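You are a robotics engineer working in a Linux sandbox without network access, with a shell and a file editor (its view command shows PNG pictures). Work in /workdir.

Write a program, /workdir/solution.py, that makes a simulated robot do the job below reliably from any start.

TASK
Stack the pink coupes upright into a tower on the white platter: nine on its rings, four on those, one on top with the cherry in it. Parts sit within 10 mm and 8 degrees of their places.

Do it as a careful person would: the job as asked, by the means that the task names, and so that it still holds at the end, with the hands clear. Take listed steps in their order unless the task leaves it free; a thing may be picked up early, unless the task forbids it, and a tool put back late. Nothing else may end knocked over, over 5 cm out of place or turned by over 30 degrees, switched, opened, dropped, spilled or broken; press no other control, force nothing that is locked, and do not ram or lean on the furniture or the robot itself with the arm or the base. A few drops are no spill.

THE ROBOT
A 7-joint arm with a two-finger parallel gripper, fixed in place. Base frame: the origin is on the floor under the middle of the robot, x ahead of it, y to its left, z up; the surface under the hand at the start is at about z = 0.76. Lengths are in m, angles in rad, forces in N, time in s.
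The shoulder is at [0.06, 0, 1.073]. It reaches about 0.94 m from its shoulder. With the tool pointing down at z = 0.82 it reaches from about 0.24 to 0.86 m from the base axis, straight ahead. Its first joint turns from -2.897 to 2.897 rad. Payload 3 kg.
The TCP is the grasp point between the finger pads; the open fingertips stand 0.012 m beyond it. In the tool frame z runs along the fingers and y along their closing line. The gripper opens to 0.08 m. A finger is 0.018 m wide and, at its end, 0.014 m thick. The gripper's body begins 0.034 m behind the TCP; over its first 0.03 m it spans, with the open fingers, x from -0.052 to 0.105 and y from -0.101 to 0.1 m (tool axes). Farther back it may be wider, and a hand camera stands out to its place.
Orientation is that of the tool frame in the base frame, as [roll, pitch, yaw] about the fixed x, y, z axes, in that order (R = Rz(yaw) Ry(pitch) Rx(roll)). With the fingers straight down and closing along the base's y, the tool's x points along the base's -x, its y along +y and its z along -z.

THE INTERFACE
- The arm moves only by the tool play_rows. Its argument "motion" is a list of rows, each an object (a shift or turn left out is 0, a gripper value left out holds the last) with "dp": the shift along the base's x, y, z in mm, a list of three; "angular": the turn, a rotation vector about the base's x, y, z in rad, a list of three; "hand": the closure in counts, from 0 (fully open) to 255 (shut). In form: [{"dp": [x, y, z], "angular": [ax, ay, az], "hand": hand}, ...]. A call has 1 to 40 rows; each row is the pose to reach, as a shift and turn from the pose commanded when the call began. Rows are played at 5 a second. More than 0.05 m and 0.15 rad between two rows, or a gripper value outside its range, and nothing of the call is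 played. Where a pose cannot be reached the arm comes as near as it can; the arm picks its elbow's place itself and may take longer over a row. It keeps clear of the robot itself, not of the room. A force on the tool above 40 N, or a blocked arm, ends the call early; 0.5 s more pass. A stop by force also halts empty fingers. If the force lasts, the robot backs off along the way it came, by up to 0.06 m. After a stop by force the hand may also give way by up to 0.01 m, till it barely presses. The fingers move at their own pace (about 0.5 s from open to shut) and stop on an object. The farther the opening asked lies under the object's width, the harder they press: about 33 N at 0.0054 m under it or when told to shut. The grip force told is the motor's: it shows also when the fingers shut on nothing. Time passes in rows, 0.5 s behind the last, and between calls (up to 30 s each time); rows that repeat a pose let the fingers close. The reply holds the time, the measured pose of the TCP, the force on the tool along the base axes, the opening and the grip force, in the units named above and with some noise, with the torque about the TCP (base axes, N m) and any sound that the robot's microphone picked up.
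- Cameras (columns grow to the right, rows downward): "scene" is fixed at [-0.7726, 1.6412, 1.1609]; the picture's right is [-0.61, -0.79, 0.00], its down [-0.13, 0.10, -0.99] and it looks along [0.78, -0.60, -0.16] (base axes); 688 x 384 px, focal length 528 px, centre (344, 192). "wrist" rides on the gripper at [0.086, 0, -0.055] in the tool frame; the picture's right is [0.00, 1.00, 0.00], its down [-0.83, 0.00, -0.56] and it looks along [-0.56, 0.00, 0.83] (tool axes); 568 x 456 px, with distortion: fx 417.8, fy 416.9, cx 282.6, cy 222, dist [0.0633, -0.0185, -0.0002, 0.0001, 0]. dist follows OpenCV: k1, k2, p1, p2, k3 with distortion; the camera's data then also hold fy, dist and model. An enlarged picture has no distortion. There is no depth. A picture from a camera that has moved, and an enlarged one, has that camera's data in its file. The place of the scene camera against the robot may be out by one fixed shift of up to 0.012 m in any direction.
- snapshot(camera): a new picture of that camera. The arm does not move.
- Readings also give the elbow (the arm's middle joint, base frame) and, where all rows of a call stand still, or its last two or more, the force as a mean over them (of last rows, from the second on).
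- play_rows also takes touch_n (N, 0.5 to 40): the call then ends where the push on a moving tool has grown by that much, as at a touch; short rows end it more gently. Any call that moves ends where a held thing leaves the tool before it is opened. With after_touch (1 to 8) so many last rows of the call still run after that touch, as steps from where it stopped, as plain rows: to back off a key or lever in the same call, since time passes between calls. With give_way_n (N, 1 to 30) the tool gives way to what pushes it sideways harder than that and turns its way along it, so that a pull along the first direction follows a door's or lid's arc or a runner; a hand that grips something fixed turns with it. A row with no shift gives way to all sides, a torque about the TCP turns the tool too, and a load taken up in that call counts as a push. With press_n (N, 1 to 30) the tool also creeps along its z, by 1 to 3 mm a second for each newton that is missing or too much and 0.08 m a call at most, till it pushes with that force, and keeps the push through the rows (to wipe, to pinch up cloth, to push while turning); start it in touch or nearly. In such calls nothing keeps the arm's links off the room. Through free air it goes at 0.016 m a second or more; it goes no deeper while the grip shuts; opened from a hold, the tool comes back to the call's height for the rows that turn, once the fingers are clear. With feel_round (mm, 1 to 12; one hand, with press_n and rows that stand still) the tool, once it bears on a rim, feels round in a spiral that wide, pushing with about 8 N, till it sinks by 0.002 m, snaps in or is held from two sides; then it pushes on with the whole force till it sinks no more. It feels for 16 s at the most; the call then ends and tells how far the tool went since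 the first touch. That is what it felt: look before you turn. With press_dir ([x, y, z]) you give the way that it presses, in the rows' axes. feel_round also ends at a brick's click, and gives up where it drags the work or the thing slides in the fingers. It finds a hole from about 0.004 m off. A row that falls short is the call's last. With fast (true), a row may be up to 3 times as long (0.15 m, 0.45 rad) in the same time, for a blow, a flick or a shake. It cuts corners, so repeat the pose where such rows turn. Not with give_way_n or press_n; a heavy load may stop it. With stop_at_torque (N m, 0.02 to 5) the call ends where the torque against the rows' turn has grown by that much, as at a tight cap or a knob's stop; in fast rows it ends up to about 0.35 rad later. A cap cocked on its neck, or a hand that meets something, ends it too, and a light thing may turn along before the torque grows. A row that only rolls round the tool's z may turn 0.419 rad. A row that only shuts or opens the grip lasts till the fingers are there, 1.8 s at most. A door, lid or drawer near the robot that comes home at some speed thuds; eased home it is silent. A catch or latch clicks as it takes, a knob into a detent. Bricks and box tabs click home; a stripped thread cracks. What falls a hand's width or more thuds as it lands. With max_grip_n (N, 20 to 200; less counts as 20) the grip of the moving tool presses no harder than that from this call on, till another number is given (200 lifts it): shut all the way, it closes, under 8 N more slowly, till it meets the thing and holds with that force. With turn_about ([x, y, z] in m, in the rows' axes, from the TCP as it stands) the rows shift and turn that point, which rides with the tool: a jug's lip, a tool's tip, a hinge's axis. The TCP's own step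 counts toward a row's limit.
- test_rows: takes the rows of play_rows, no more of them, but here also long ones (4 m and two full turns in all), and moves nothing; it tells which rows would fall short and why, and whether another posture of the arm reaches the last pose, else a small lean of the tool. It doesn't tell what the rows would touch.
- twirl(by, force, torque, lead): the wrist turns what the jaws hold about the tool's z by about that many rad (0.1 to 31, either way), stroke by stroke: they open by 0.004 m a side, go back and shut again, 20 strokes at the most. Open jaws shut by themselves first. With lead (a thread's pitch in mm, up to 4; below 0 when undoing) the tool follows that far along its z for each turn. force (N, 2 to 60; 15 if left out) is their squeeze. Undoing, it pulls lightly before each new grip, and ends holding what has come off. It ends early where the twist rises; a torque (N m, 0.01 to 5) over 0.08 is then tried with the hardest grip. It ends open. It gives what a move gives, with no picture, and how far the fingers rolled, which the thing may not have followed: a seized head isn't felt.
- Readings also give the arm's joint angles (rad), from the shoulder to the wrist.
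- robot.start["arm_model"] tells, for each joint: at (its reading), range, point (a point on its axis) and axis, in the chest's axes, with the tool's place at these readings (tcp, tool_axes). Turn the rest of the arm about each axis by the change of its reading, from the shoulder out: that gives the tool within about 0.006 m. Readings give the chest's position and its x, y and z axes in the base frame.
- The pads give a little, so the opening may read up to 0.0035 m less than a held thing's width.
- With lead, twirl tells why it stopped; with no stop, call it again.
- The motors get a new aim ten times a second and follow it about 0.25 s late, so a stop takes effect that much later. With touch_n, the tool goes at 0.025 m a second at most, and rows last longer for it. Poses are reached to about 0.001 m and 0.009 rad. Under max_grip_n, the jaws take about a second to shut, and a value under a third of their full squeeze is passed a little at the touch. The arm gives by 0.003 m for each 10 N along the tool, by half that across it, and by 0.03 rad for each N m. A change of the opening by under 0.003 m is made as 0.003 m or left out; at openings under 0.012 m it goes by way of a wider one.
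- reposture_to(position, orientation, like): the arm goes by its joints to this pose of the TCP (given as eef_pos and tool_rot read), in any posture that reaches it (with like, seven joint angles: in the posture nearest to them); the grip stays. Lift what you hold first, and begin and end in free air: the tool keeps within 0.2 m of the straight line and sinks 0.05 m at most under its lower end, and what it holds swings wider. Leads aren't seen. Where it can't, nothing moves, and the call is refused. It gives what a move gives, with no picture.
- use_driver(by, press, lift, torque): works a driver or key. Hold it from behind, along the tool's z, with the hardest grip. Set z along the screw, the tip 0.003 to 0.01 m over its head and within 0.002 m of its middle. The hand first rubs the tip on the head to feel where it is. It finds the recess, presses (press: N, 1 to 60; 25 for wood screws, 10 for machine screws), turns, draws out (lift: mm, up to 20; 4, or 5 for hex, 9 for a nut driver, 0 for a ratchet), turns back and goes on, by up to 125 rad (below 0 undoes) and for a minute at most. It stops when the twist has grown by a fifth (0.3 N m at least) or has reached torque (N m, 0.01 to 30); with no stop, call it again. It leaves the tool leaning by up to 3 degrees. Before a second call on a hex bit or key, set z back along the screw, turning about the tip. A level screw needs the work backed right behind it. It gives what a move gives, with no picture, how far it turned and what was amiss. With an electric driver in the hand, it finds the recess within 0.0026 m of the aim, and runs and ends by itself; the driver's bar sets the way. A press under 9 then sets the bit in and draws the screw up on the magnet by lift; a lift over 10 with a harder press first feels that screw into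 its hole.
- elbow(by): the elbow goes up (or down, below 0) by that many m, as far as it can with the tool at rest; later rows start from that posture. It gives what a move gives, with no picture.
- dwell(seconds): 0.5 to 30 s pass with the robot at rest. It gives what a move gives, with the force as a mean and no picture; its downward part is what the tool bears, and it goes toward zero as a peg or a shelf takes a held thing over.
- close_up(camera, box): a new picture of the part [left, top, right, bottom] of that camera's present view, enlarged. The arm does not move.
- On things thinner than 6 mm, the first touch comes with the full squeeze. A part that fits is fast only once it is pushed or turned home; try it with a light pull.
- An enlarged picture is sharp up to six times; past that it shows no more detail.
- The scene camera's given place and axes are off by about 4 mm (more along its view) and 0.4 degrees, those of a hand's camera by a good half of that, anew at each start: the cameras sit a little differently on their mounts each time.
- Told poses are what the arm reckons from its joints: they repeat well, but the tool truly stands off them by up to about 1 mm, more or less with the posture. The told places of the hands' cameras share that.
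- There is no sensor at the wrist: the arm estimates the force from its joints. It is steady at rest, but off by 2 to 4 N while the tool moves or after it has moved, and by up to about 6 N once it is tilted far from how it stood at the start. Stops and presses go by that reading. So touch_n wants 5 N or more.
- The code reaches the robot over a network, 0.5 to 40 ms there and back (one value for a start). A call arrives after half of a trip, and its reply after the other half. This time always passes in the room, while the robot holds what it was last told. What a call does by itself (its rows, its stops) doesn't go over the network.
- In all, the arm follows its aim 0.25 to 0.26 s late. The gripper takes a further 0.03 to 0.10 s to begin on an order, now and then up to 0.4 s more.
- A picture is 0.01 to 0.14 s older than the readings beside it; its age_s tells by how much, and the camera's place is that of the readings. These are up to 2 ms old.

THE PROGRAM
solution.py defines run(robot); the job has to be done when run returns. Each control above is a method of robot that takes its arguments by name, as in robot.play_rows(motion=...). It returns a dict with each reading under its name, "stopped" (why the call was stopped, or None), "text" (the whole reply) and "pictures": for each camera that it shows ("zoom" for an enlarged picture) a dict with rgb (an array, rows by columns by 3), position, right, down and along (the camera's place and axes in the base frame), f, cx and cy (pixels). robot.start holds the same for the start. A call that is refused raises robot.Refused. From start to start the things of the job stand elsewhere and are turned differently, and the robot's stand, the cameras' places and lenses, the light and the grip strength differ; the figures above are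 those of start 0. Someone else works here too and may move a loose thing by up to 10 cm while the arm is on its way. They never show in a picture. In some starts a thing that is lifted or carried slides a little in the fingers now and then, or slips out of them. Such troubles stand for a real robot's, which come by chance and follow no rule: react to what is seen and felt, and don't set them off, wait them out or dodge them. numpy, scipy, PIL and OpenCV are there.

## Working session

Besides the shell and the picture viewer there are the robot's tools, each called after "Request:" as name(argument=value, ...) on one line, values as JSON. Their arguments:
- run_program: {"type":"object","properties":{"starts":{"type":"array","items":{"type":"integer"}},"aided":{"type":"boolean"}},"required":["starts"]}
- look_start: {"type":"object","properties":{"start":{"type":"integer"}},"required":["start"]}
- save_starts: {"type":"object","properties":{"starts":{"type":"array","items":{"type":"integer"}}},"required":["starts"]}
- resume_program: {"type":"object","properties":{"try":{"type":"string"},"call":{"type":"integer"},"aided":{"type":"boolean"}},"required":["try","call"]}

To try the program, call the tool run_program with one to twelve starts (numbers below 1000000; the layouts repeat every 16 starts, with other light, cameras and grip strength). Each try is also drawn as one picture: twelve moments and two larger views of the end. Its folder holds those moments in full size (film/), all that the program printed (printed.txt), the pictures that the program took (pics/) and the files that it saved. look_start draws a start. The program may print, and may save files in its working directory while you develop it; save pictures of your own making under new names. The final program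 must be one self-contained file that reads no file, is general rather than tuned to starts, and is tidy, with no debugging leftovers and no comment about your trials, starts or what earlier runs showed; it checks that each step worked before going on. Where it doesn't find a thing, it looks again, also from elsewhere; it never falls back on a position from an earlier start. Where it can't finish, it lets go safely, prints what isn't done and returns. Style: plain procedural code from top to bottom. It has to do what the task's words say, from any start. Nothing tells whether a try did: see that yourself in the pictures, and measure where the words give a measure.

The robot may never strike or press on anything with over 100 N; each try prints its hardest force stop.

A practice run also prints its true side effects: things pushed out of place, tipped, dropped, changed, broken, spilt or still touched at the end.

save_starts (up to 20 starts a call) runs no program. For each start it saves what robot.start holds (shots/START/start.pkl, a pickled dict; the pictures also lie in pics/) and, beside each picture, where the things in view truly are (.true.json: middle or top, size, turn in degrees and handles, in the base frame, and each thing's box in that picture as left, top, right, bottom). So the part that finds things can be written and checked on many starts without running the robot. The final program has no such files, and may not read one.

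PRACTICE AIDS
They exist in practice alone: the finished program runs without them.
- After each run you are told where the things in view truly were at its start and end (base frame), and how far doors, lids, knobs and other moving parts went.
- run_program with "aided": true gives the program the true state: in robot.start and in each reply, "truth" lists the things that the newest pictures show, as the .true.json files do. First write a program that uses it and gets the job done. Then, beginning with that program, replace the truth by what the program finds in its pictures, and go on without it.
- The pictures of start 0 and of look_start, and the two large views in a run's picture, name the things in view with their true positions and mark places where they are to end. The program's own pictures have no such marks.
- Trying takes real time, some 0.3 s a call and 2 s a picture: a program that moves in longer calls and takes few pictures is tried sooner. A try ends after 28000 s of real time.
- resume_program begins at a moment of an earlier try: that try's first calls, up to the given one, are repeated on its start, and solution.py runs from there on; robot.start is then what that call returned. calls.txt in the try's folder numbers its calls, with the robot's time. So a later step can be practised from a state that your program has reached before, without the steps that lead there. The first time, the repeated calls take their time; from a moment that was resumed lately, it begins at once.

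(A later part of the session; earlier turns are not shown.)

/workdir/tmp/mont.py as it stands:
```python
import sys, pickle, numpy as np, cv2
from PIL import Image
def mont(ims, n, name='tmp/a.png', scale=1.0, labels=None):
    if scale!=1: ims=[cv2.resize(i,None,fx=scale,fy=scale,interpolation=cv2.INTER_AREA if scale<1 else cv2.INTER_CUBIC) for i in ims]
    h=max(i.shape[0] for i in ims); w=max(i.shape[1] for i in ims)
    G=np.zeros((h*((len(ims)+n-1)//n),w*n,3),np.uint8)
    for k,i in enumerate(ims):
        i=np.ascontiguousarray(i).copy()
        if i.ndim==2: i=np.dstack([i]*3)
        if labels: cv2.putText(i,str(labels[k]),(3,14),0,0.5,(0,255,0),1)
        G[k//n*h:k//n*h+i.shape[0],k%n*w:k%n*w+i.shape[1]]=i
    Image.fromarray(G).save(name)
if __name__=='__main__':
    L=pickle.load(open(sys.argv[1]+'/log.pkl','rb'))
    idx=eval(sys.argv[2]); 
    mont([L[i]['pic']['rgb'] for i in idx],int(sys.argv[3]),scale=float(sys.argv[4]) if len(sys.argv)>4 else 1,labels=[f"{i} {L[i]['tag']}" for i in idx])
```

```bash
cd /workdir; for d in runs/005_*; do echo $d; grep -n -A3 "LOST\|MOVED" $d/printed.txt | cut -c1-200; grep STATE $d/printed.txt | awk '{print $NF}' | sort | uniq -c | tr '\n' ' '; grep STATE $d/printed.txt | sed 's/.*\[//; s/\].*//' | awk '{print $3}' | sort | uniq -c | tr '\n' ' '; echo; done
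python3 - <<'E'
import sys; sys.path.insert(0,'tmp')
from mont import *
ims=[];lab=[]
for s in (1,6,13,14):
    L=pickle.load(open(f'runs/005_start{s}/log.pkl','rb'))
    for l in L:
        if l['tag'] in('cherry','cherry3','cherry4'): ims.append(l['pic']['rgb']); lab.append(f"{s} {l['tag']}")
mont(ims,3,scale=0.7,labels=lab)
E
```

```text
runs/005_start0
83:MOVED [0.603 0.306 0.849] [0.555 0.339 0.849]
84-glass 5 [0.555 0.339 0.849] 0.0 0.06 lean 10.0 slack 0.24074051447899414 0.22166315644804546
85-hover t 141.5 p [0.555, 0.3389, 0.9002] err [ 0.  -0.1  1.2] F [0.5, 1.8, -0.9] w 0.0801 0.0 q [1.17, 0.39, -0.56, 2.15, 0.4, 0.51, -0.27]  
86:MOVED [0.555 0.339 0.849] [0.527 0.359 0.849]
87-glass 5 [0.527 0.359 0.849] 0.0 0.06 lean 10.0 slack 0.25162329056922755 0.22166315644804546
88-hover t 142.9 p [0.5266, 0.3596, 0.8986] err [-0.4  0.6 -0.4] F [-0.1, 3.1, -0.9] w 0.0801 0.1 q [1.2, 0.36, -0.53, 2.19, 0.37, 0.49, -0.26]  
89-down t 145.9 p [0.528, 0.3593, 0.8417] err [ 0.  -0.4 -0.4] F [1.7, 2.0, -0.5] w 0.0801 0.2 q [1.14, 0.49, -0.44, 2.17, 0.51, 0.39, -0.36]  
     38 0      18 1       9 -34.      44 -35.       3 -36. 
runs/005_start1
13:MOVED [ 0.387 -0.156  0.849] [ 0.393 -0.108  0.849]
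14-glass 0 [ 0.393 -0.108  0.849] 0.0 0.06 lean 10.0 slack 0.48919046271196387 0.237703441246018
15-hover t 27.7 p [0.394, -0.1082, 0.8993] err [ 1.  -0.2  0.3] F [-2.2, -0.8, 1.5] w 0.08 0.1 q [-0.08, -0.3, -0.31, 2.98, -0.27, 0.28, 0.18]  
16-down t 30.8 p [0.394, -0.1079, 0.8422] err [-0.2  0.5  0.1] F [-1.9, -1.9, 1.0] w 0.08 0.1 q [0.0, -0.03, -0.36, 2.98, -0.18, 0.01, 0.13]  
     43 0      13 1      12 -34.      39 -35.       5 -36. 
runs/005_start13
129:LOST stopped in row 7: the held thing left the tool; the commanded pose is now the measured one
130-wait t 211.4 p [0.0209, 0.6864, 0.922] err [-0.2  0.   0. ] F [-0.4, 2.0, -0.9] w 0.0797 0.1 q [1.4, 0.52, 0.25, 1.8, -0.2, 0.66, 0.13]  
131-[([0.017, 0.683, 0.807], 0, -39.0)]
132-glass 8 [0.017 0.683 0.849] 0.0 0.06 lean 10.0 slack 0.15654006721711422 0.3099127821541457
     45 0      12 1      12 -34.      38 -35.       7 -36. 
runs/005_start14
97:MOVED [0.647 0.248 0.849] [0.592 0.272 0.849]
98-glass 6 [0.592 0.272 0.849] 0.0 0.06 lean 10.0 slack 0.24318728482492086 0.18833550513815234
99-hover t 165.2 p [0.5922, 0.2728, 0.9] err [0.2 0.8 1. ] F [0.1, -0.7, -0.8] w 0.08 0.0 q [1.16, 0.42, -0.68, 2.15, 0.5, 0.52, -0.34]  
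100:MOVED [0.592 0.272 0.849] [0.576 0.279 0.849]
101-glass 6 [0.576 0.279 0.849] 0.0 0.06 lean 10.0 slack 0.2540600122091214 0.18833550513815234
102-hover t 166.6 p [0.5759, 0.2791, 0.8987] err [-0.1  0.1 -0.3] F [-2.4, 0.2, 0.8] w 0.08 0.0 q [1.18, 0.39, -0.67, 2.2, 0.48, 0.51, -0.33]  
103-down t 169.6 p [0.5776, 0.2795, 0.8421] err [ 0.5 -0.1 -0. ] F [-1.2, -1.5, 0.8] w 0.08 0.0 q [1.09, 0.52, -0.56, 2.17, 0.63, 0.42, -0.44]  
     46 0      10 1      25 -34.      23 -35.       8 -36. 
runs/005_start2
     52 0       4 1       1 -33.      14 -34.      31 -35.      10 -36. 
runs/005_start3
13:MOVED [0.598 0.236 0.849] [0.598 0.272 0.849]
14-glass 0 [0.598 0.272 0.849] 25.0 0.055636676870014175 lean 10.0 slack 0.2346776469253567 0.04353186497693173
15-hover t 29.0 p [0.5976, 0.2725, 0.899] err [-0.4  0.5  0. ] F [0.2, 0.6, 1.8] w 0.0799 0.0 q [0.61, 0.35, -0.15, 2.14, 0.24, 0.52, -0.62]  
16-down t 32.1 p [0.5983, 0.2725, 0.8415] err [-0.5 -0.5 -0.6] F [-1.0, 0.2, 2.2] w 0.0799 0.1 q [0.61, 0.47, -0.13, 2.12, 0.32, 0.41, -0.7]  
     40 0      16 1      13 -34.      38 -35.       5 -36. 
runs/005_start4
41:MOVED [ 0.342 -0.366  0.849] [ 0.285 -0.382  0.849]
42-glass 2 [ 0.284 -0.382  0.849] 0.0 0.06 lean 10.0 slack 0.3972228650593708 0.23416375356893365
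43-hover t 73.0 p [0.2841, -0.3818, 0.8989] err [ 0.1  0.2 -0.1] F [-1.7, 0.6, -0.6] w 0.0799 0.2 q [-1.13, -0.04, 0.1, 2.7, 0.0, 0.3, 0.0]  
44:MOVED [ 0.284 -0.382  0.849] [ 0.255 -0.389  0.849]
45-glass 2 [ 0.255 -0.389  0.849] 0.0 0.06 lean 10.0 slack 0.40486781927483717 0.23416375356893365
46-hover t 74.3 p [0.2549, -0.3893, 0.8985] err [-0.1 -0.3 -0.5] F [-0.8, 0.4, -0.3] w 0.0799 0.1 q [-1.16, -0.05, 0.05, 2.72, 0.01, 0.3, -0.01]  
47-down t 77.3 p [0.2556, -0.3901, 0.8422] err [ 0.1 -0.   0.1] F [-0.4, -0.4, -0.4] w 0.0799 0.2 q [-1.24, 0.14, 0.12, 2.71, -0.1, 0.12, 0.07]  
     43 0      13 1      13 -34.      43 -35. 
runs/005_start6
157:LOST stopped in row 6: the held thing left the tool; the commanded pose is now the measured one
158-wait t 264.8 p [-0.0664, 0.583, 0.9294] err [-0.2 -0.1  0.2] F [0.3, 0.6, -0.5] w 0.0799 0.0 q [1.42, 0.28, 0.37, 2.17, -0.18, 0.54, 0.12]  
159-[([-0.072, 0.596, 0.807], 0, -156.0)]
160-glass 10 [0.066 0.6   0.849] 0.0 0.06 lean 10.0 slack 0.2406657192021373 0.2743985663623333
     35 0      22 1       1 -33.      16 -34.      38 -35.       2 -36. 
```

View /workdir/tmp/a.png

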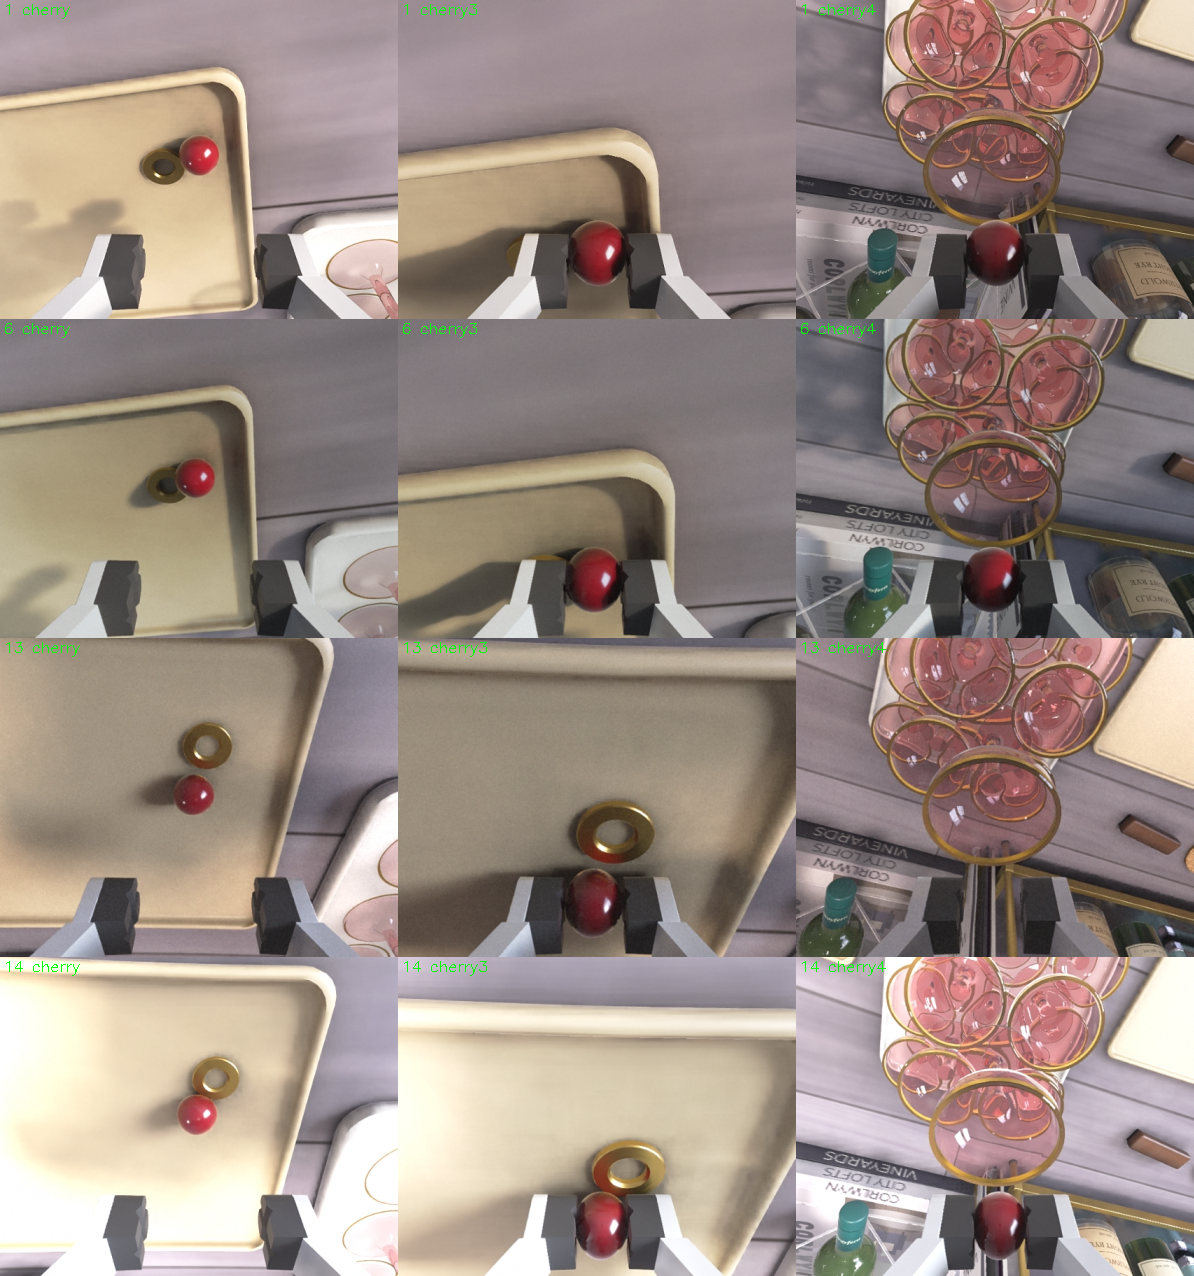

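```bash
cd /workdir; python3 - <<'E'
import sys; sys.path.insert(0,'tmp')
from mont import *
ims=[];lab=[]
for s,i in ((0,1),(1,2),(4,1),(14,2),(13,4),(6,9)):
    L=pickle.load(open(f'runs/005_start{s}/log.pkl','rb'))
    im=L[i]['pic']['rgb']; f=im.astype(np.float32)+12
    g=np.log(f[...,1]/f[...,2])
    ims+= [im, np.clip((g+0.3)*200,0,255).astype(np.uint8)]; lab+=[f"{s} {L[i]['tag']}",'']
mont(ims,4,scale=0.8,labels=lab)
E
```

```text
(no output)
```

View /workdir/tmp/a.png

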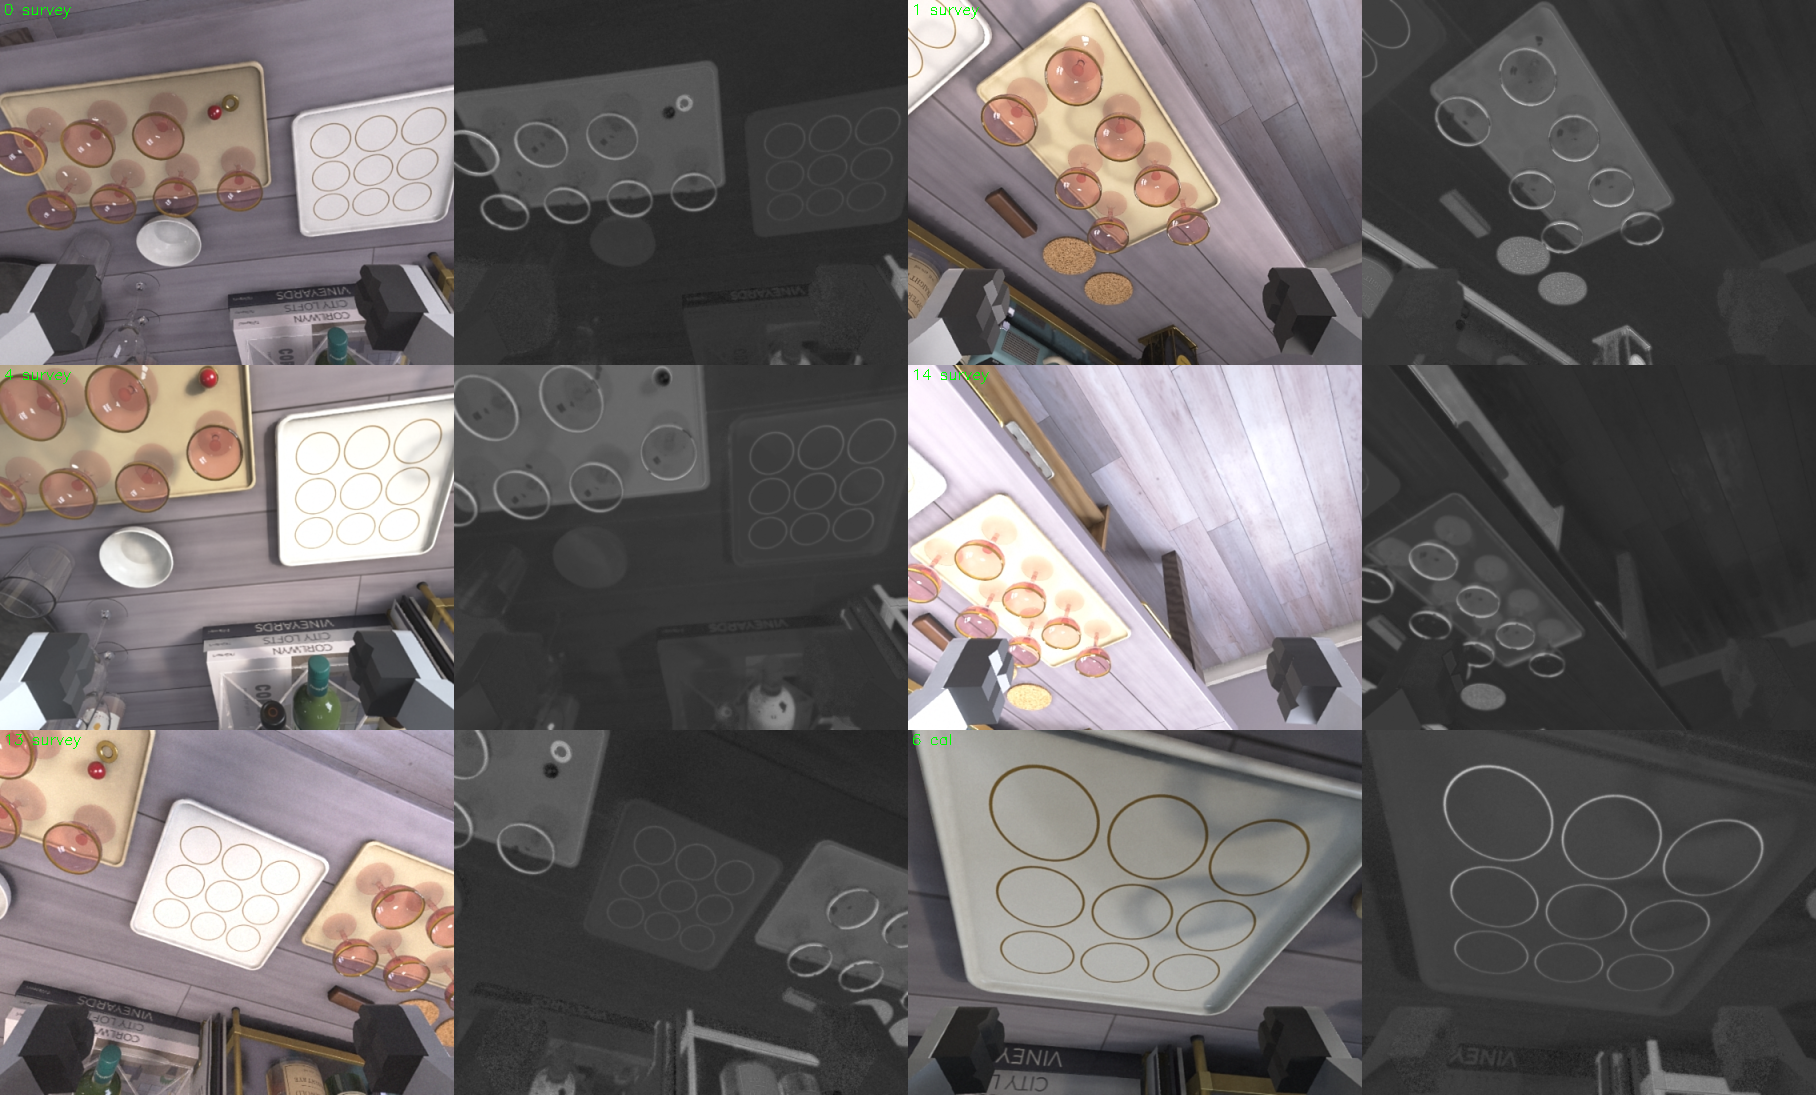

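```bash
cd /workdir; mkdir -p src; cat > src/vis.py <<'E'
import cv2
import numpy as np
from scipy.ndimage import map_coordinates, maximum_filter
from scipy.optimize import least_squares
from scipy.spatial.transform import Rotation

UP = np.array([0.0, 0.0, 1.0])
FLOOR = 0.765
HEIGHT = 0.084
BAND_R = 0.0302
BAND_DROP = 0.002
RING_R = 0.0286
RING_PITCH = 0.064

def heading(angle):
    return np.array([np.cos(angle), np.sin(angle), 0.0])

def make_view(pic, mount=np.zeros(6)):
    rgb = cv2.GaussianBlur(pic['rgb'].astype(np.float32), (0, 0), 0.7) + 12
    view = {'told_at': np.array(pic['position'], float),
            'told_axes': Rotation.from_matrix(np.column_stack([pic['right'], pic['down'], pic['along']])).as_matrix(),
            'lens': np.array([[pic['f'], 0, pic['cx']], [0, pic.get('fy', pic['f']), pic['cy']], [0, 0, 1]], float),
            'dist': np.array(pic.get('dist', np.zeros(5)), float),
            'rgb': rgb, 'gold': np.log(rgb[..., 1] / rgb[..., 2]), 'red': np.log(rgb[..., 0] / rgb[..., 1])}
    return mounted(view, mount)

def mounted(view, mount):
    return dict(view, at=view['told_at'] + view['told_axes'] @ mount[:3],
                axes=view['told_axes'] @ Rotation.from_rotvec(mount[3:]).as_matrix())

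def project(view, points):
    local = (points - view['at']) @ view['axes']
    depth = np.maximum(local[..., 2], 1e-3)
    x, y = np.clip(local[..., 0] / depth, -1.3, 1.3), np.clip(local[..., 1] / depth, -1.3, 1.3)
    k1, k2, p1, p2, k3 = view['dist']
    r2 = x * x + y * y
    gain = 1 + r2 * (k1 + r2 * (k2 + r2 * k3))
    x, y = x * gain + 2 * p1 * x * y + p2 * (r2 + 2 * x * x), y * gain + p1 * (r2 + 2 * y * y) + 2 * p2 * x * y
    lens = view['lens']
    return np.stack([lens[0, 0] * x + lens[0, 2], lens[1, 1] * y + lens[1, 2]], -1)

def rays(view, pixels):
    flat = cv2.undistortPoints(np.array(pixels, float).reshape(-1, 1, 2), view['lens'], view['dist'])[:, 0]
    out = np.column_stack([flat, np.ones(len(flat))]) @ view['axes'].T
    return out / np.linalg.norm(out, axis=1, keepdims=True)

def on_plane(view, pixels, z):
    way = rays(view, pixels)
    return view['at'] + way * ((z - view['at'][2]) / np.minimum(way[:, 2], -0.05))[:, None]

def sample(image, pixels):
    return map_coordinates(image, [pixels[..., 1], pixels[..., 0]], order=1, cval=np.nan)

def circle(centre, radius, axis=UP, count=72):
    e1 = np.cross(axis, [0.0, 1.0, 0.0] if abs(axis[1]) < 0.9 else UP)
    e1 /= np.linalg.norm(e1)
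    turn = np.arange(count)[:, None] * 2 * np.pi / count
    return centre + radius * (np.cos(turn) * e1 + np.sin(turn) * np.cross(axis, e1))

def plan_view(view, layer, z, cell, span=0.6):
    rows, cols = view['gold'].shape
    edge = [(u, v) for u in np.linspace(0, cols - 1, 7) for v in np.linspace(0, rows - 1, 7)]
    seen = np.clip(on_plane(view, edge, z)[:, :2], view['at'][:2] - span, view['at'][:2] + span)
    xs, ys = (np.arange(lo - 0.02, hi + 0.02, cell) for lo, hi in zip(seen.min(0), seen.max(0)))
    grid = np.stack([*np.meshgrid(xs, ys), np.full((len(ys), len(xs)), z)], -1)
    pixels = project(view, grid).astype(np.float32)
    return grid, cv2.remap(view[layer], pixels[..., 0], pixels[..., 1], cv2.INTER_LINEAR, borderValue=np.nan)

def circle_votes(view, z, radius, side, full, cell=0.0015):
    grid, gold = plan_view(view, 'gold', z, cell)
    pad = int((radius + side) / cell) + 2
    wide = np.pad(gold, pad, constant_values=np.nan)
    rows, cols = gold.shape
    votes = np.zeros(gold.shape, np.float32)
    for way in circle(0, 1, count=32):
        shifted = []
        for r in (radius - side, radius, radius + side):
            dx, dy = pad + np.round(way[:2] * r / cell).astype(int)
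            shifted.append(wide[dy:dy + rows, dx:dx + cols])
        ridge = (shifted[1] - np.maximum(shifted[0], shifted[2])) / full
        votes += np.fmin(np.fmax(ridge, 0), 1) / 32
    return grid, votes

def peaks(grid, votes, least, apart=13):
    best = (votes == maximum_filter(votes, apart)) & (votes > least)
    found = []
    for k in np.argsort(-votes[best]):
        spot = grid[best][k]
        if all(np.linalg.norm(spot - other) > 0.01 for other, _ in found):
            found.append((spot, votes[best][k]))
    return found

def trace(view, points, width, search, least):
    """Middle of the gold line next to each point of a closed curve: pixels, normals, and which were found."""
    pixels = project(view, points)
    along = np.roll(pixels, -1, 0) - np.roll(pixels, 1, 0)
    normal = along[:, ::-1] * [1, -1] / np.maximum(np.linalg.norm(along, axis=1, keepdims=True), 1e-6)
    scale = view['lens'][0, 0] / np.linalg.norm(points - view['at'], axis=1)
    middle, found = pixels.copy(), np.zeros(len(points), bool)
    for k in range(len(points)):
        side = int(2 * (0.7 * width * scale[k] + 2))
        reach = int(2 * search * scale[k]) + 2 + side
        steps = np.arange(-reach, reach + 1) * 0.5
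        line = sample(view['gold'], pixels[k] + steps[:, None] * normal[k])
        ridge = np.nan_to_num(line[side:-side] - np.maximum(line[:-2 * side], line[2 * side:]))
        top = side + np.argmax(ridge)
        if ridge[top - side] < least:
            continue
        edges = []
        for way in (-1, 1):
            flank = line[top::way][:int(1.6 * side)]
            level = (flank[0] + flank[side]) / 2
            j = np.argmax(flank < level)
            edges.append(steps[top] + way * 0.5 * (j - (level - flank[j]) / (flank[j - 1] - flank[j])))
        if np.isfinite(edges).all():
            middle[k], found[k] = pixels[k] + np.mean(edges) * normal[k], True
    return middle, normal, found

def misfit(view, points, traced):
    middle, normal, found = traced
    return np.sum((project(view, points) - middle) * normal, axis=1)[found]

def fit_band(view, guess, free=2, axis=UP, search=0.004):
    """Fits a coupe's gold band; free: 2 = place, 3 = height too, 5 = lean too."""
    e1 = circle(0, 1, axis, 4)
    def band(x):
        x = np.pad(x, (0, 5 - free))
        tip = axis + x[3] * e1[0] + x[4] * e1[1]
        return guess + x[:3], tip / np.linalg.norm(tip)
    def points(x):
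        centre, tip = band(x)
        turn = Rotation.from_rotvec(np.cross(axis, tip)).as_matrix()
        return centre + circle(0, BAND_R, axis) @ turn.T
    x = np.zeros(free)
    pixel = np.linalg.norm(guess - view['at']) / view['lens'][0, 0]
    for reach in (search, 0.002, 0.001):
        traced = trace(view, points(x), 0.004, reach, 0.05)
        if traced[2].sum() < 12:
            return guess, axis, 0.0
        x = least_squares(lambda x: misfit(view, points(x), traced), x, loss='cauchy', f_scale=max(0.6, reach / 6 / pixel),
                          x_scale=[0.001, 0.001, 0.001, 0.03, 0.03][:free]).x
    return *band(x), np.sum(np.abs(misfit(view, points(x), traced)) < max(1.0, 0.0005 / pixel)) / 72

def ring_centres(platter):
    u, v = heading(platter[3]), heading(platter[3] + np.pi / 2)
    return [platter[:3] + RING_PITCH * (i * u + j * v) for i in (-1, 0, 1) for j in (-1, 0, 1)]

def spot_platter(view):
    grid, votes = circle_votes(view, FLOOR, RING_R, 0.004, 0.04)
    spots = np.array([spot for spot, _ in peaks(grid, votes, 0.35)][:40]).reshape(-1, 3)
    best, most = None, 6
    for middle in spots:
        for other in spots:
            if abs(np.linalg.norm(other - middle) - RING_PITCH) < 0.004:
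                platter = np.append(middle, np.arctan2(*(other - middle)[1::-1]))
                count = sum(np.linalg.norm(spots - c, axis=1).min() < 0.006 for c in ring_centres(platter))
                if count > most:
                    best, most = platter, count
    return best

def fit_platter(views, platter, mount=None):
    free = mount is not None
    x = np.concatenate([platter, mount]) if free else platter.copy()
    def cameras(x):
        return [mounted(view, x[4:]) for view in views] if free else views
    def rings(x):
        return [circle(c, RING_R, count=36) for c in ring_centres(x[:4])]
    for search in (0.003, 0.002, 0.001):
        traced = [[trace(view, ring, 0.0016, search, 0.025) for ring in rings(x)] for view in cameras(x)]
        def errors(x):
            curves = rings(x)
            return np.concatenate([misfit(view, ring, t) for view, ts in zip(cameras(x), traced) for ring, t in zip(curves, ts)])
        def prior(x):
            return x[4:] / ([0.001] * 3 + [0.002] * 3) if free else [(x[2] - platter[2]) / 1e-5]
        x = least_squares(lambda x: np.append(errors(x), prior(x)), x, loss='soft_l1', f_scale=1.0, x_scale=0.001).x
    e = errors(x)
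    return x[:4], x[4:], np.sum(np.abs(e) < 1.5) / (324 * len(views)), np.sqrt(np.mean(e**2))
E
cat > tmp/t1.py <<'E'
import sys,pickle,time; sys.path.insert(0,'src')
from vis import *
np.set_printoptions(precision=2,suppress=True,linewidth=200)
M={}
for s in (0,1,2,3,4,6,13,14):
    L=pickle.load(open(f'runs/005_start{s}/log.pkl','rb'))
    P=[t for t in L[5]['truth'] if 'platter' in t['name']][0]
    t0=time.time()
    V=[make_view(l['pic']) for l in L[:10]]
    sp=[spot_platter(v) for v in V]
    pl=sp[5]
    p,m,q,rms=fit_platter(V[5:],pl,np.zeros(6)); M[s]=m
    print(s,[int(a is not None) for a in sp],(p[:3]-[*P['centre'][:2],.765])*1000,(np.degrees(p[3])-P['yaw']+45)%90-45,'mount',m*1000,round(q,2),round(rms,2),round(time.time()-t0,1))
    print('    per view',*[((fit_platter([mounted(v,m)],p)[0]-p)*1000)[[0,1,3]] for v in V[5:]])
    E=[]
    for l in L:
        if l['tag']=='hover':
            v=make_view(l['pic'],m)
            g=min([np.array(t['centre']) for t in l['truth'] if 'coupe' in t['name']],key=lambda c:np.linalg.norm(c-l['r']['eef_pos']))
            g[2]=.847
            if np.linalg.norm(g[:2]-l['r']['eef_pos'][:2])>0.003: continue
            c2,_,q2=fit_band(v,g,2); c3,_,q3=fit_band(v,g,3); c5,a5,q5=fit_band(v,g,5)
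            R=Rotation.from_euler('xyz',l['r']['tool_rot']).as_matrix(); f=np.cross(R[:,1],UP); F=np.array([f,R[:,1],UP])
            E.append([*(F@(c2-g))[:2]*1000,q2,*F@(c3-g)*1000,q3,*F@(c5-g)*1000,*np.degrees(F@a5)[:2],q5])
    E=np.array(E); print('    mean',E.mean(0)); print('    sd  ',E.std(0), 'minq',E[:,2].min())
pickle.dump(M,open('tmp/mounts.pkl','wb'))
E
python3 tmp/t1.py
```

```text
0 [0, 1, 0, 1, 1, 1, 1, 1, 1, 1] [-0.56  0.57  1.14] 0.09802093390558753 mount [-0.74  3.85 -1.66  0.23  1.56 -0.31] 0.99 0.18 0.8
    per view [0.02 0.06 0.27] [0.01 0.1  0.21] [0.1  0.05 0.08] [ 0.01 -0.11 -0.2 ] [-0.1  -0.05 -0.04]
    mean [ 1.26  0.74  0.82  0.21  0.72  1.01  0.86  0.82  0.75  0.34 -0.6   0.23  0.91]
    sd   [0.36 0.44 0.07 0.61 0.44 0.2  0.04 0.97 0.44 0.6  0.46 0.61 0.04] minq 0.6944444444444444
1 [0, 1, 0, 1, 1, 1, 1, 1, 1, 1] [-0.4  -0.32 -0.62] 0.24501792307833625 mount [-0.18  0.97 -0.53  0.19 -0.03  4.05] 1.0 0.14 0.7
    per view [-0.08 -0.05  0.16] [-0.02  0.11 -0.56] [0.07 0.1  0.79] [-0.   -0.07 -0.58] [ 0.01 -0.07  0.21]
    mean [-1.73 -0.01  0.67 -0.77 -0.18 -1.26  0.83  0.43 -0.16 -2.59 -1.24  0.05  0.9 ]
    sd   [0.4  0.46 0.08 0.56 0.45 0.34 0.05 0.73 0.43 0.8  0.51 0.42 0.05] minq 0.5555555555555556
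2 [0, 1, 0, 1, 1, 1, 1, 1, 1, 1] [-0.55 -0.03 -0.6 ] 0.08521778750670705 mount [-1.63  0.3  -1.05 -0.09 -2.89  1.55] 0.99 0.17 0.7
    per view [0.09 0.09 0.17] [-0.01  0.   -1.14] [-0.01  0.03  1.34] [-0.07  0.   -0.43] [ 0.03 -0.06  0.02]
    mean [-0.69  0.65  0.72  0.26  0.46 -1.09  0.85  1.04  0.47 -1.95 -0.8   0.1   0.91]
    sd   [0.42 0.34 0.06 0.47 0.36 0.42 0.05 0.62 0.41 0.71 0.43 0.52 0.03] minq 0.6388888888888888
3 [0, 1, 0, 1, 1, 1, 1, 1, 1, 1] [ 0.29 -0.34 -0.74] -0.35179216132178226 mount [0.05 0.39 5.17 0.07 5.33 1.54] 0.99 0.12 0.7
    per view [-0.01  0.05  0.1 ] [0.02 0.05 0.1 ] [0.06 0.01 0.29] [ 0.04 -0.08 -0.55] [-0.09 -0.    0.32]
    mean [-0.63 -0.55  0.73  0.35 -0.73 -1.03  0.84  1.1  -0.74 -1.88 -0.84  0.17  0.89]
    sd   [0.49 0.49 0.07 0.66 0.39 0.25 0.06 0.49 0.35 0.79 0.57 0.33 0.04] minq 0.5972222222222222
4 [0, 1, 0, 1, 1, 1, 1, 1, 1, 1] [-0.46 -0.36 -0.45] 0.13324912830663038 mount [ 0.18  1.68 -0.37  1.37  7.59  3.53] 1.0 0.16 0.7
    per view [-0.08  0.04  0.2 ] [ 0.11 -0.06 -0.19] [ 0.   -0.15  0.17] [-0.02  0.08 -0.83] [-0.02  0.07  0.63]
    mean [-0.54 -0.61  0.75  0.21 -0.73 -0.91  0.84  1.2  -0.73 -2.03 -1.04  0.11  0.9 ]
    sd   [0.36 0.4  0.06 0.49 0.39 0.31 0.06 0.79 0.47 0.77 0.45 0.59 0.05] minq 0.6527777777777778
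6 [0, 1, 0, 1, 1, 1, 1, 1, 1, 1] [ 0.63 -1.2  -0.34] 0.23884902150768994 mount [-0.92 -0.89 -0.4  -2.97  9.2  -3.76] 1.0 0.14 0.8
    per view [0.19 0.05 0.12] [-0.05 -0.03  0.39] [-0.05  0.01 -0.1 ] [ 0.02 -0.03 -0.66] [-0.05  0.02  0.37]
    mean [-0.88 -0.91  0.76 -0.26 -0.94 -0.72  0.83  0.9  -0.94 -1.94 -1.1  -0.01  0.91]
    sd   [0.58 0.63 0.07 0.71 0.6  0.24 0.04 0.83 0.58 0.67 0.45 0.52 0.03] minq 0.5833333333333334
13 [0, 1, 0, 1, 1, 1, 1, 1, 1, 1] [0.36 0.84 0.67] -0.2724995976054174 mount [-0.02  0.45  1.02 -3.52  3.06  0.11] 1.0 0.17 0.7
    per view [ 0.04  0.05 -0.29] [ 0.01 -0.13  1.88] [-0.1  -0.08 -0.43] [ 0.05  0.04 -0.58] [ 0.    0.08 -0.39]
    mean [ 0.75 -0.17  0.88  0.52 -0.17  0.24  0.84  1.43 -0.18 -0.73 -0.98 -0.03  0.9 ]
    sd   [0.56 0.45 0.05 0.61 0.45 0.26 0.05 1.11 0.57 0.65 0.52 0.51 0.03] minq 0.8194444444444444
14 [0, 1, 0, 1, 1, 1, 1, 1, 1, 1] [ 0.64 -0.8   0.4 ] -0.02562957299471691 mount [-3.65  0.29 -1.41 -4.25  7.18  0.99] 1.0 0.2 0.7
    per view [-0.06  0.12 -0.03] [ 0.06 -0.01 -0.36] [ 0.04 -0.05  0.22] [ 0.17 -0.11 -0.85] [-0.19  0.07  1.36]
    mean [ 0.01 -1.61  0.88  0.03 -1.6  -0.01  0.86  0.87 -1.54 -0.92 -0.9   0.06  0.91]
    sd   [0.55 0.41 0.09 0.56 0.39 0.27 0.08 0.92 0.38 0.77 0.55 0.3  0.04] minq 0.6666666666666666
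```

```bash
cd /workdir; cat > tmp/t2.py <<'E'
import sys,pickle,time; sys.path.insert(0,'src')
from vis import *
np.set_printoptions(precision=2,suppress=True,linewidth=200)
M=pickle.load(open('tmp/mounts.pkl','rb'))
for s in (0,1,2,3,4,6,13,14):
    L=pickle.load(open(f'runs/005_start{s}/log.pkl','rb')); m=M[s]
    E={}
    for l in L:
        if l['tag'] in('gripped','lifted','over','near'):
            v=make_view(l['pic'],m)
            p=np.array(l['r']['eef_pos']); R=Rotation.from_euler('xyz',l['r']['tool_rot']).as_matrix(); f=np.cross(R[:,1],UP); F=np.array([f,R[:,1],UP])
            g=p-0.007*R[:,2]-UP*.0024
            c3,_,q3=fit_band(v,g,3); c5,a5,q5=fit_band(v,c3,5)
            E.setdefault(l['tag'],[]).append([*F@(c3-g)*1000,q3,*F@(c5-g)*1000,*np.degrees(F@a5)[:2],q5])
    for k in ('gripped','near'):
        e=np.array(E[k]); print(s,k[:4],e.mean(0),e.std(0))
    tp=[];fp=[];miss=0;t0=time.time()
    for l in L[:5]:
        v=make_view(l['pic'],m)
        G=np.array([t['centre'] for t in l['truth'] if 'coupe' in t['name']]); G[:,2]=.8466
        pk=peaks(*circle_votes(v,.8466,BAND_R,0.005,0.1),0.2)
        for c,sc in pk:
            c3,_,q=fit_band(v,c,3)
            (tp if np.linalg.norm(G-c,axis=1).min()<0.008 else fp).append((sc,q,(c3[2]-.8466)*1000))
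    tp=np.array(tp);fp=np.array(fp)
    print('   tp',len(tp),np.percentile(tp[:,0],[0,10,50]),np.percentile(tp[:,1],[0,10,50]),np.percentile(tp[:,2],[0,10,90,100]),'fp',len(fp),fp[np.argsort(-fp[:,1])[:3]].tolist() if 0 else fp[np.argsort(-fp[:,1])[:3]].ravel(),fp[:,0].max(),round(time.time()-t0,1))
E
python3 tmp/t2.py; python3 tmp/mont.py runs/005_start2 "[22,40,58,64,70,76,82,88,93,94]" 4 0.7
```

```text
0 grip [ 1.04  0.66  1.55  0.65  0.71  0.67  1.66  0.24 -0.05  0.66] [0.57 0.16 0.22 0.03 0.5  0.16 0.21 0.22 0.31 0.03]
0 near [ 1.87  0.64  1.3   0.58  1.16  0.63  1.54  0.39 -0.19  0.62] [0.59 0.27 0.31 0.03 0.59 0.24 0.39 0.38 0.35 0.03]
   tp 34 [0.34 0.71 0.91] [0.38 0.73 0.97] [-5.37 -4.11 -1.74 -0.99] fp 52 [ 0.25  0.28 59.94  0.23  0.28 60.03  0.27  0.28 -5.65] 0.26786696910858154 2.0
1 grip [-0.03  0.25 -1.01  0.6  -0.29  0.23 -0.86  0.03  0.31  0.63] [0.65 0.6  0.42 0.05 0.63 0.59 0.5  0.35 0.49 0.04]
1 near [ 0.12  0.48 -1.15  0.57 -0.55  0.65 -0.94  0.31  0.3   0.62] [0.69 0.24 0.46 0.07 0.59 0.17 0.53 0.4  0.41 0.03]
   tp 26 [0.25 0.7  0.87] [0.26 0.73 0.92] [-6.11 -4.49 -2.82 -2.27] fp 104 [   0.24    0.57 -106.64    0.22    0.51 -109.13    0.2     0.46 -109.14] 0.3149871528148651 3.4
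2 grip [ 1.36  0.2  -0.53  0.61  1.23  0.22 -0.52  0.15  0.09  0.61] [0.66 0.51 0.45 0.09 0.87 0.52 0.49 0.34 0.31 0.09]
2 near [ 1.09 -0.15 -0.63  0.59  0.29 -0.22 -0.43  0.58 -0.09  0.61] [0.81 0.19 0.56 0.08 0.51 0.25 0.5  0.33 0.24 0.09]
   tp 34 [0.41 0.75 0.94] [0.4  0.77 0.99] [-7.13 -6.17 -3.87 -0.64] fp 77 [  0.23   0.38 -46.98   0.24   0.36  54.26   0.24   0.36 -41.58] 0.2834717333316803 2.7
3 grip [ 1.26 -0.9  -0.49  0.47  0.58 -0.93 -0.63  1.09 -0.11  0.5 ] [0.72 0.26 0.65 0.05 0.65 0.22 0.48 0.56 0.32 0.02]
3 near [ 0.99 -0.67 -0.76  0.47  0.03 -0.66 -0.77  1.16 -0.14  0.49] [0.84 0.21 0.55 0.03 0.42 0.2  0.43 0.4  0.21 0.02]
   tp 35 [0.35 0.77 0.92] [0.38 0.82 1.  ] [-6.9  -6.26 -3.64 -2.03] fp 47 [ 0.21  0.31 54.78  0.22  0.29 57.11  0.21  0.29 56.7 ] 0.27945297956466675 2.0
4 grip [ 1.01 -0.2  -0.4   0.61  0.86 -0.11 -0.34  0.1   0.27  0.62] [0.49 0.32 0.3  0.05 0.54 0.31 0.26 0.35 0.28 0.03]
4 near [ 1.62 -0.44 -0.59  0.59  0.87 -0.4  -0.36  0.46  0.2   0.6 ] [0.72 0.23 0.39 0.04 0.57 0.23 0.3  0.25 0.25 0.03]
   tp 31 [0.41 0.72 0.82] [0.42 0.75 0.89] [-7.54 -5.13 -2.69 -0.05] fp 48 [  0.23   0.39 -46.39   0.24   0.36 -46.95   0.2    0.36 -55.74] 0.27504533529281616 1.9
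6 grip [ 0.87 -0.86 -0.12  0.49  0.05 -1.   -0.01  0.74 -0.15  0.53] [0.56 0.44 0.47 0.04 0.89 0.37 0.41 0.31 0.54 0.03]
6 near [ 0.53 -0.72 -0.25  0.47 -0.75 -0.67 -0.07  1.06 -0.23  0.54] [1.19 0.38 0.28 0.03 0.52 0.14 0.36 0.3  0.42 0.02]
   tp 29 [0.25 0.46 0.82] [0.24 0.47 0.88] [-8.73 -5.12 -2.14 10.17] fp 65 [   0.21    0.62 -107.49    0.23    0.39  -46.52    0.23    0.38  -46.07] 0.2618234157562256 2.4
13 grip [1.3  0.   0.62 0.54 0.76 0.01 0.75 0.36 0.08 0.55] [0.48 0.25 0.48 0.07 0.51 0.24 0.46 0.37 0.23 0.06]
13 near [ 1.16  0.02  0.78  0.54  0.67 -0.06  0.75  0.64  0.08  0.57] [0.8  0.32 0.48 0.06 0.47 0.29 0.41 0.29 0.26 0.07]
   tp 34 [0.34 0.58 0.91] [0.35 0.59 0.93] [-3.35 -2.78 -1.19  4.33] fp 48 [  0.21   0.36 -56.88   0.22   0.33 -39.9    0.21   0.28  56.4 ] 0.2997613549232483 2.1
14 grip [ 0.74 -0.79  0.73  0.6   0.37 -0.77  0.83  0.21  0.28  0.64] [0.73 0.36 0.57 0.1  0.69 0.4  0.63 0.36 0.28 0.12]
14 near [ 0.91 -0.53  0.62  0.62  0.33 -0.52  0.75  0.43  0.14  0.63] [0.76 0.14 0.65 0.11 0.68 0.19 0.59 0.32 0.19 0.12]
   tp 35 [0.39 0.59 0.93] [0.39 0.6  0.97] [-5.19 -4.1  -1.91 -1.63] fp 56 [   0.21    0.86 -107.36    0.21    0.33  -46.25    0.23    0.31  -65.16] 0.31047946214675903 2.3
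```

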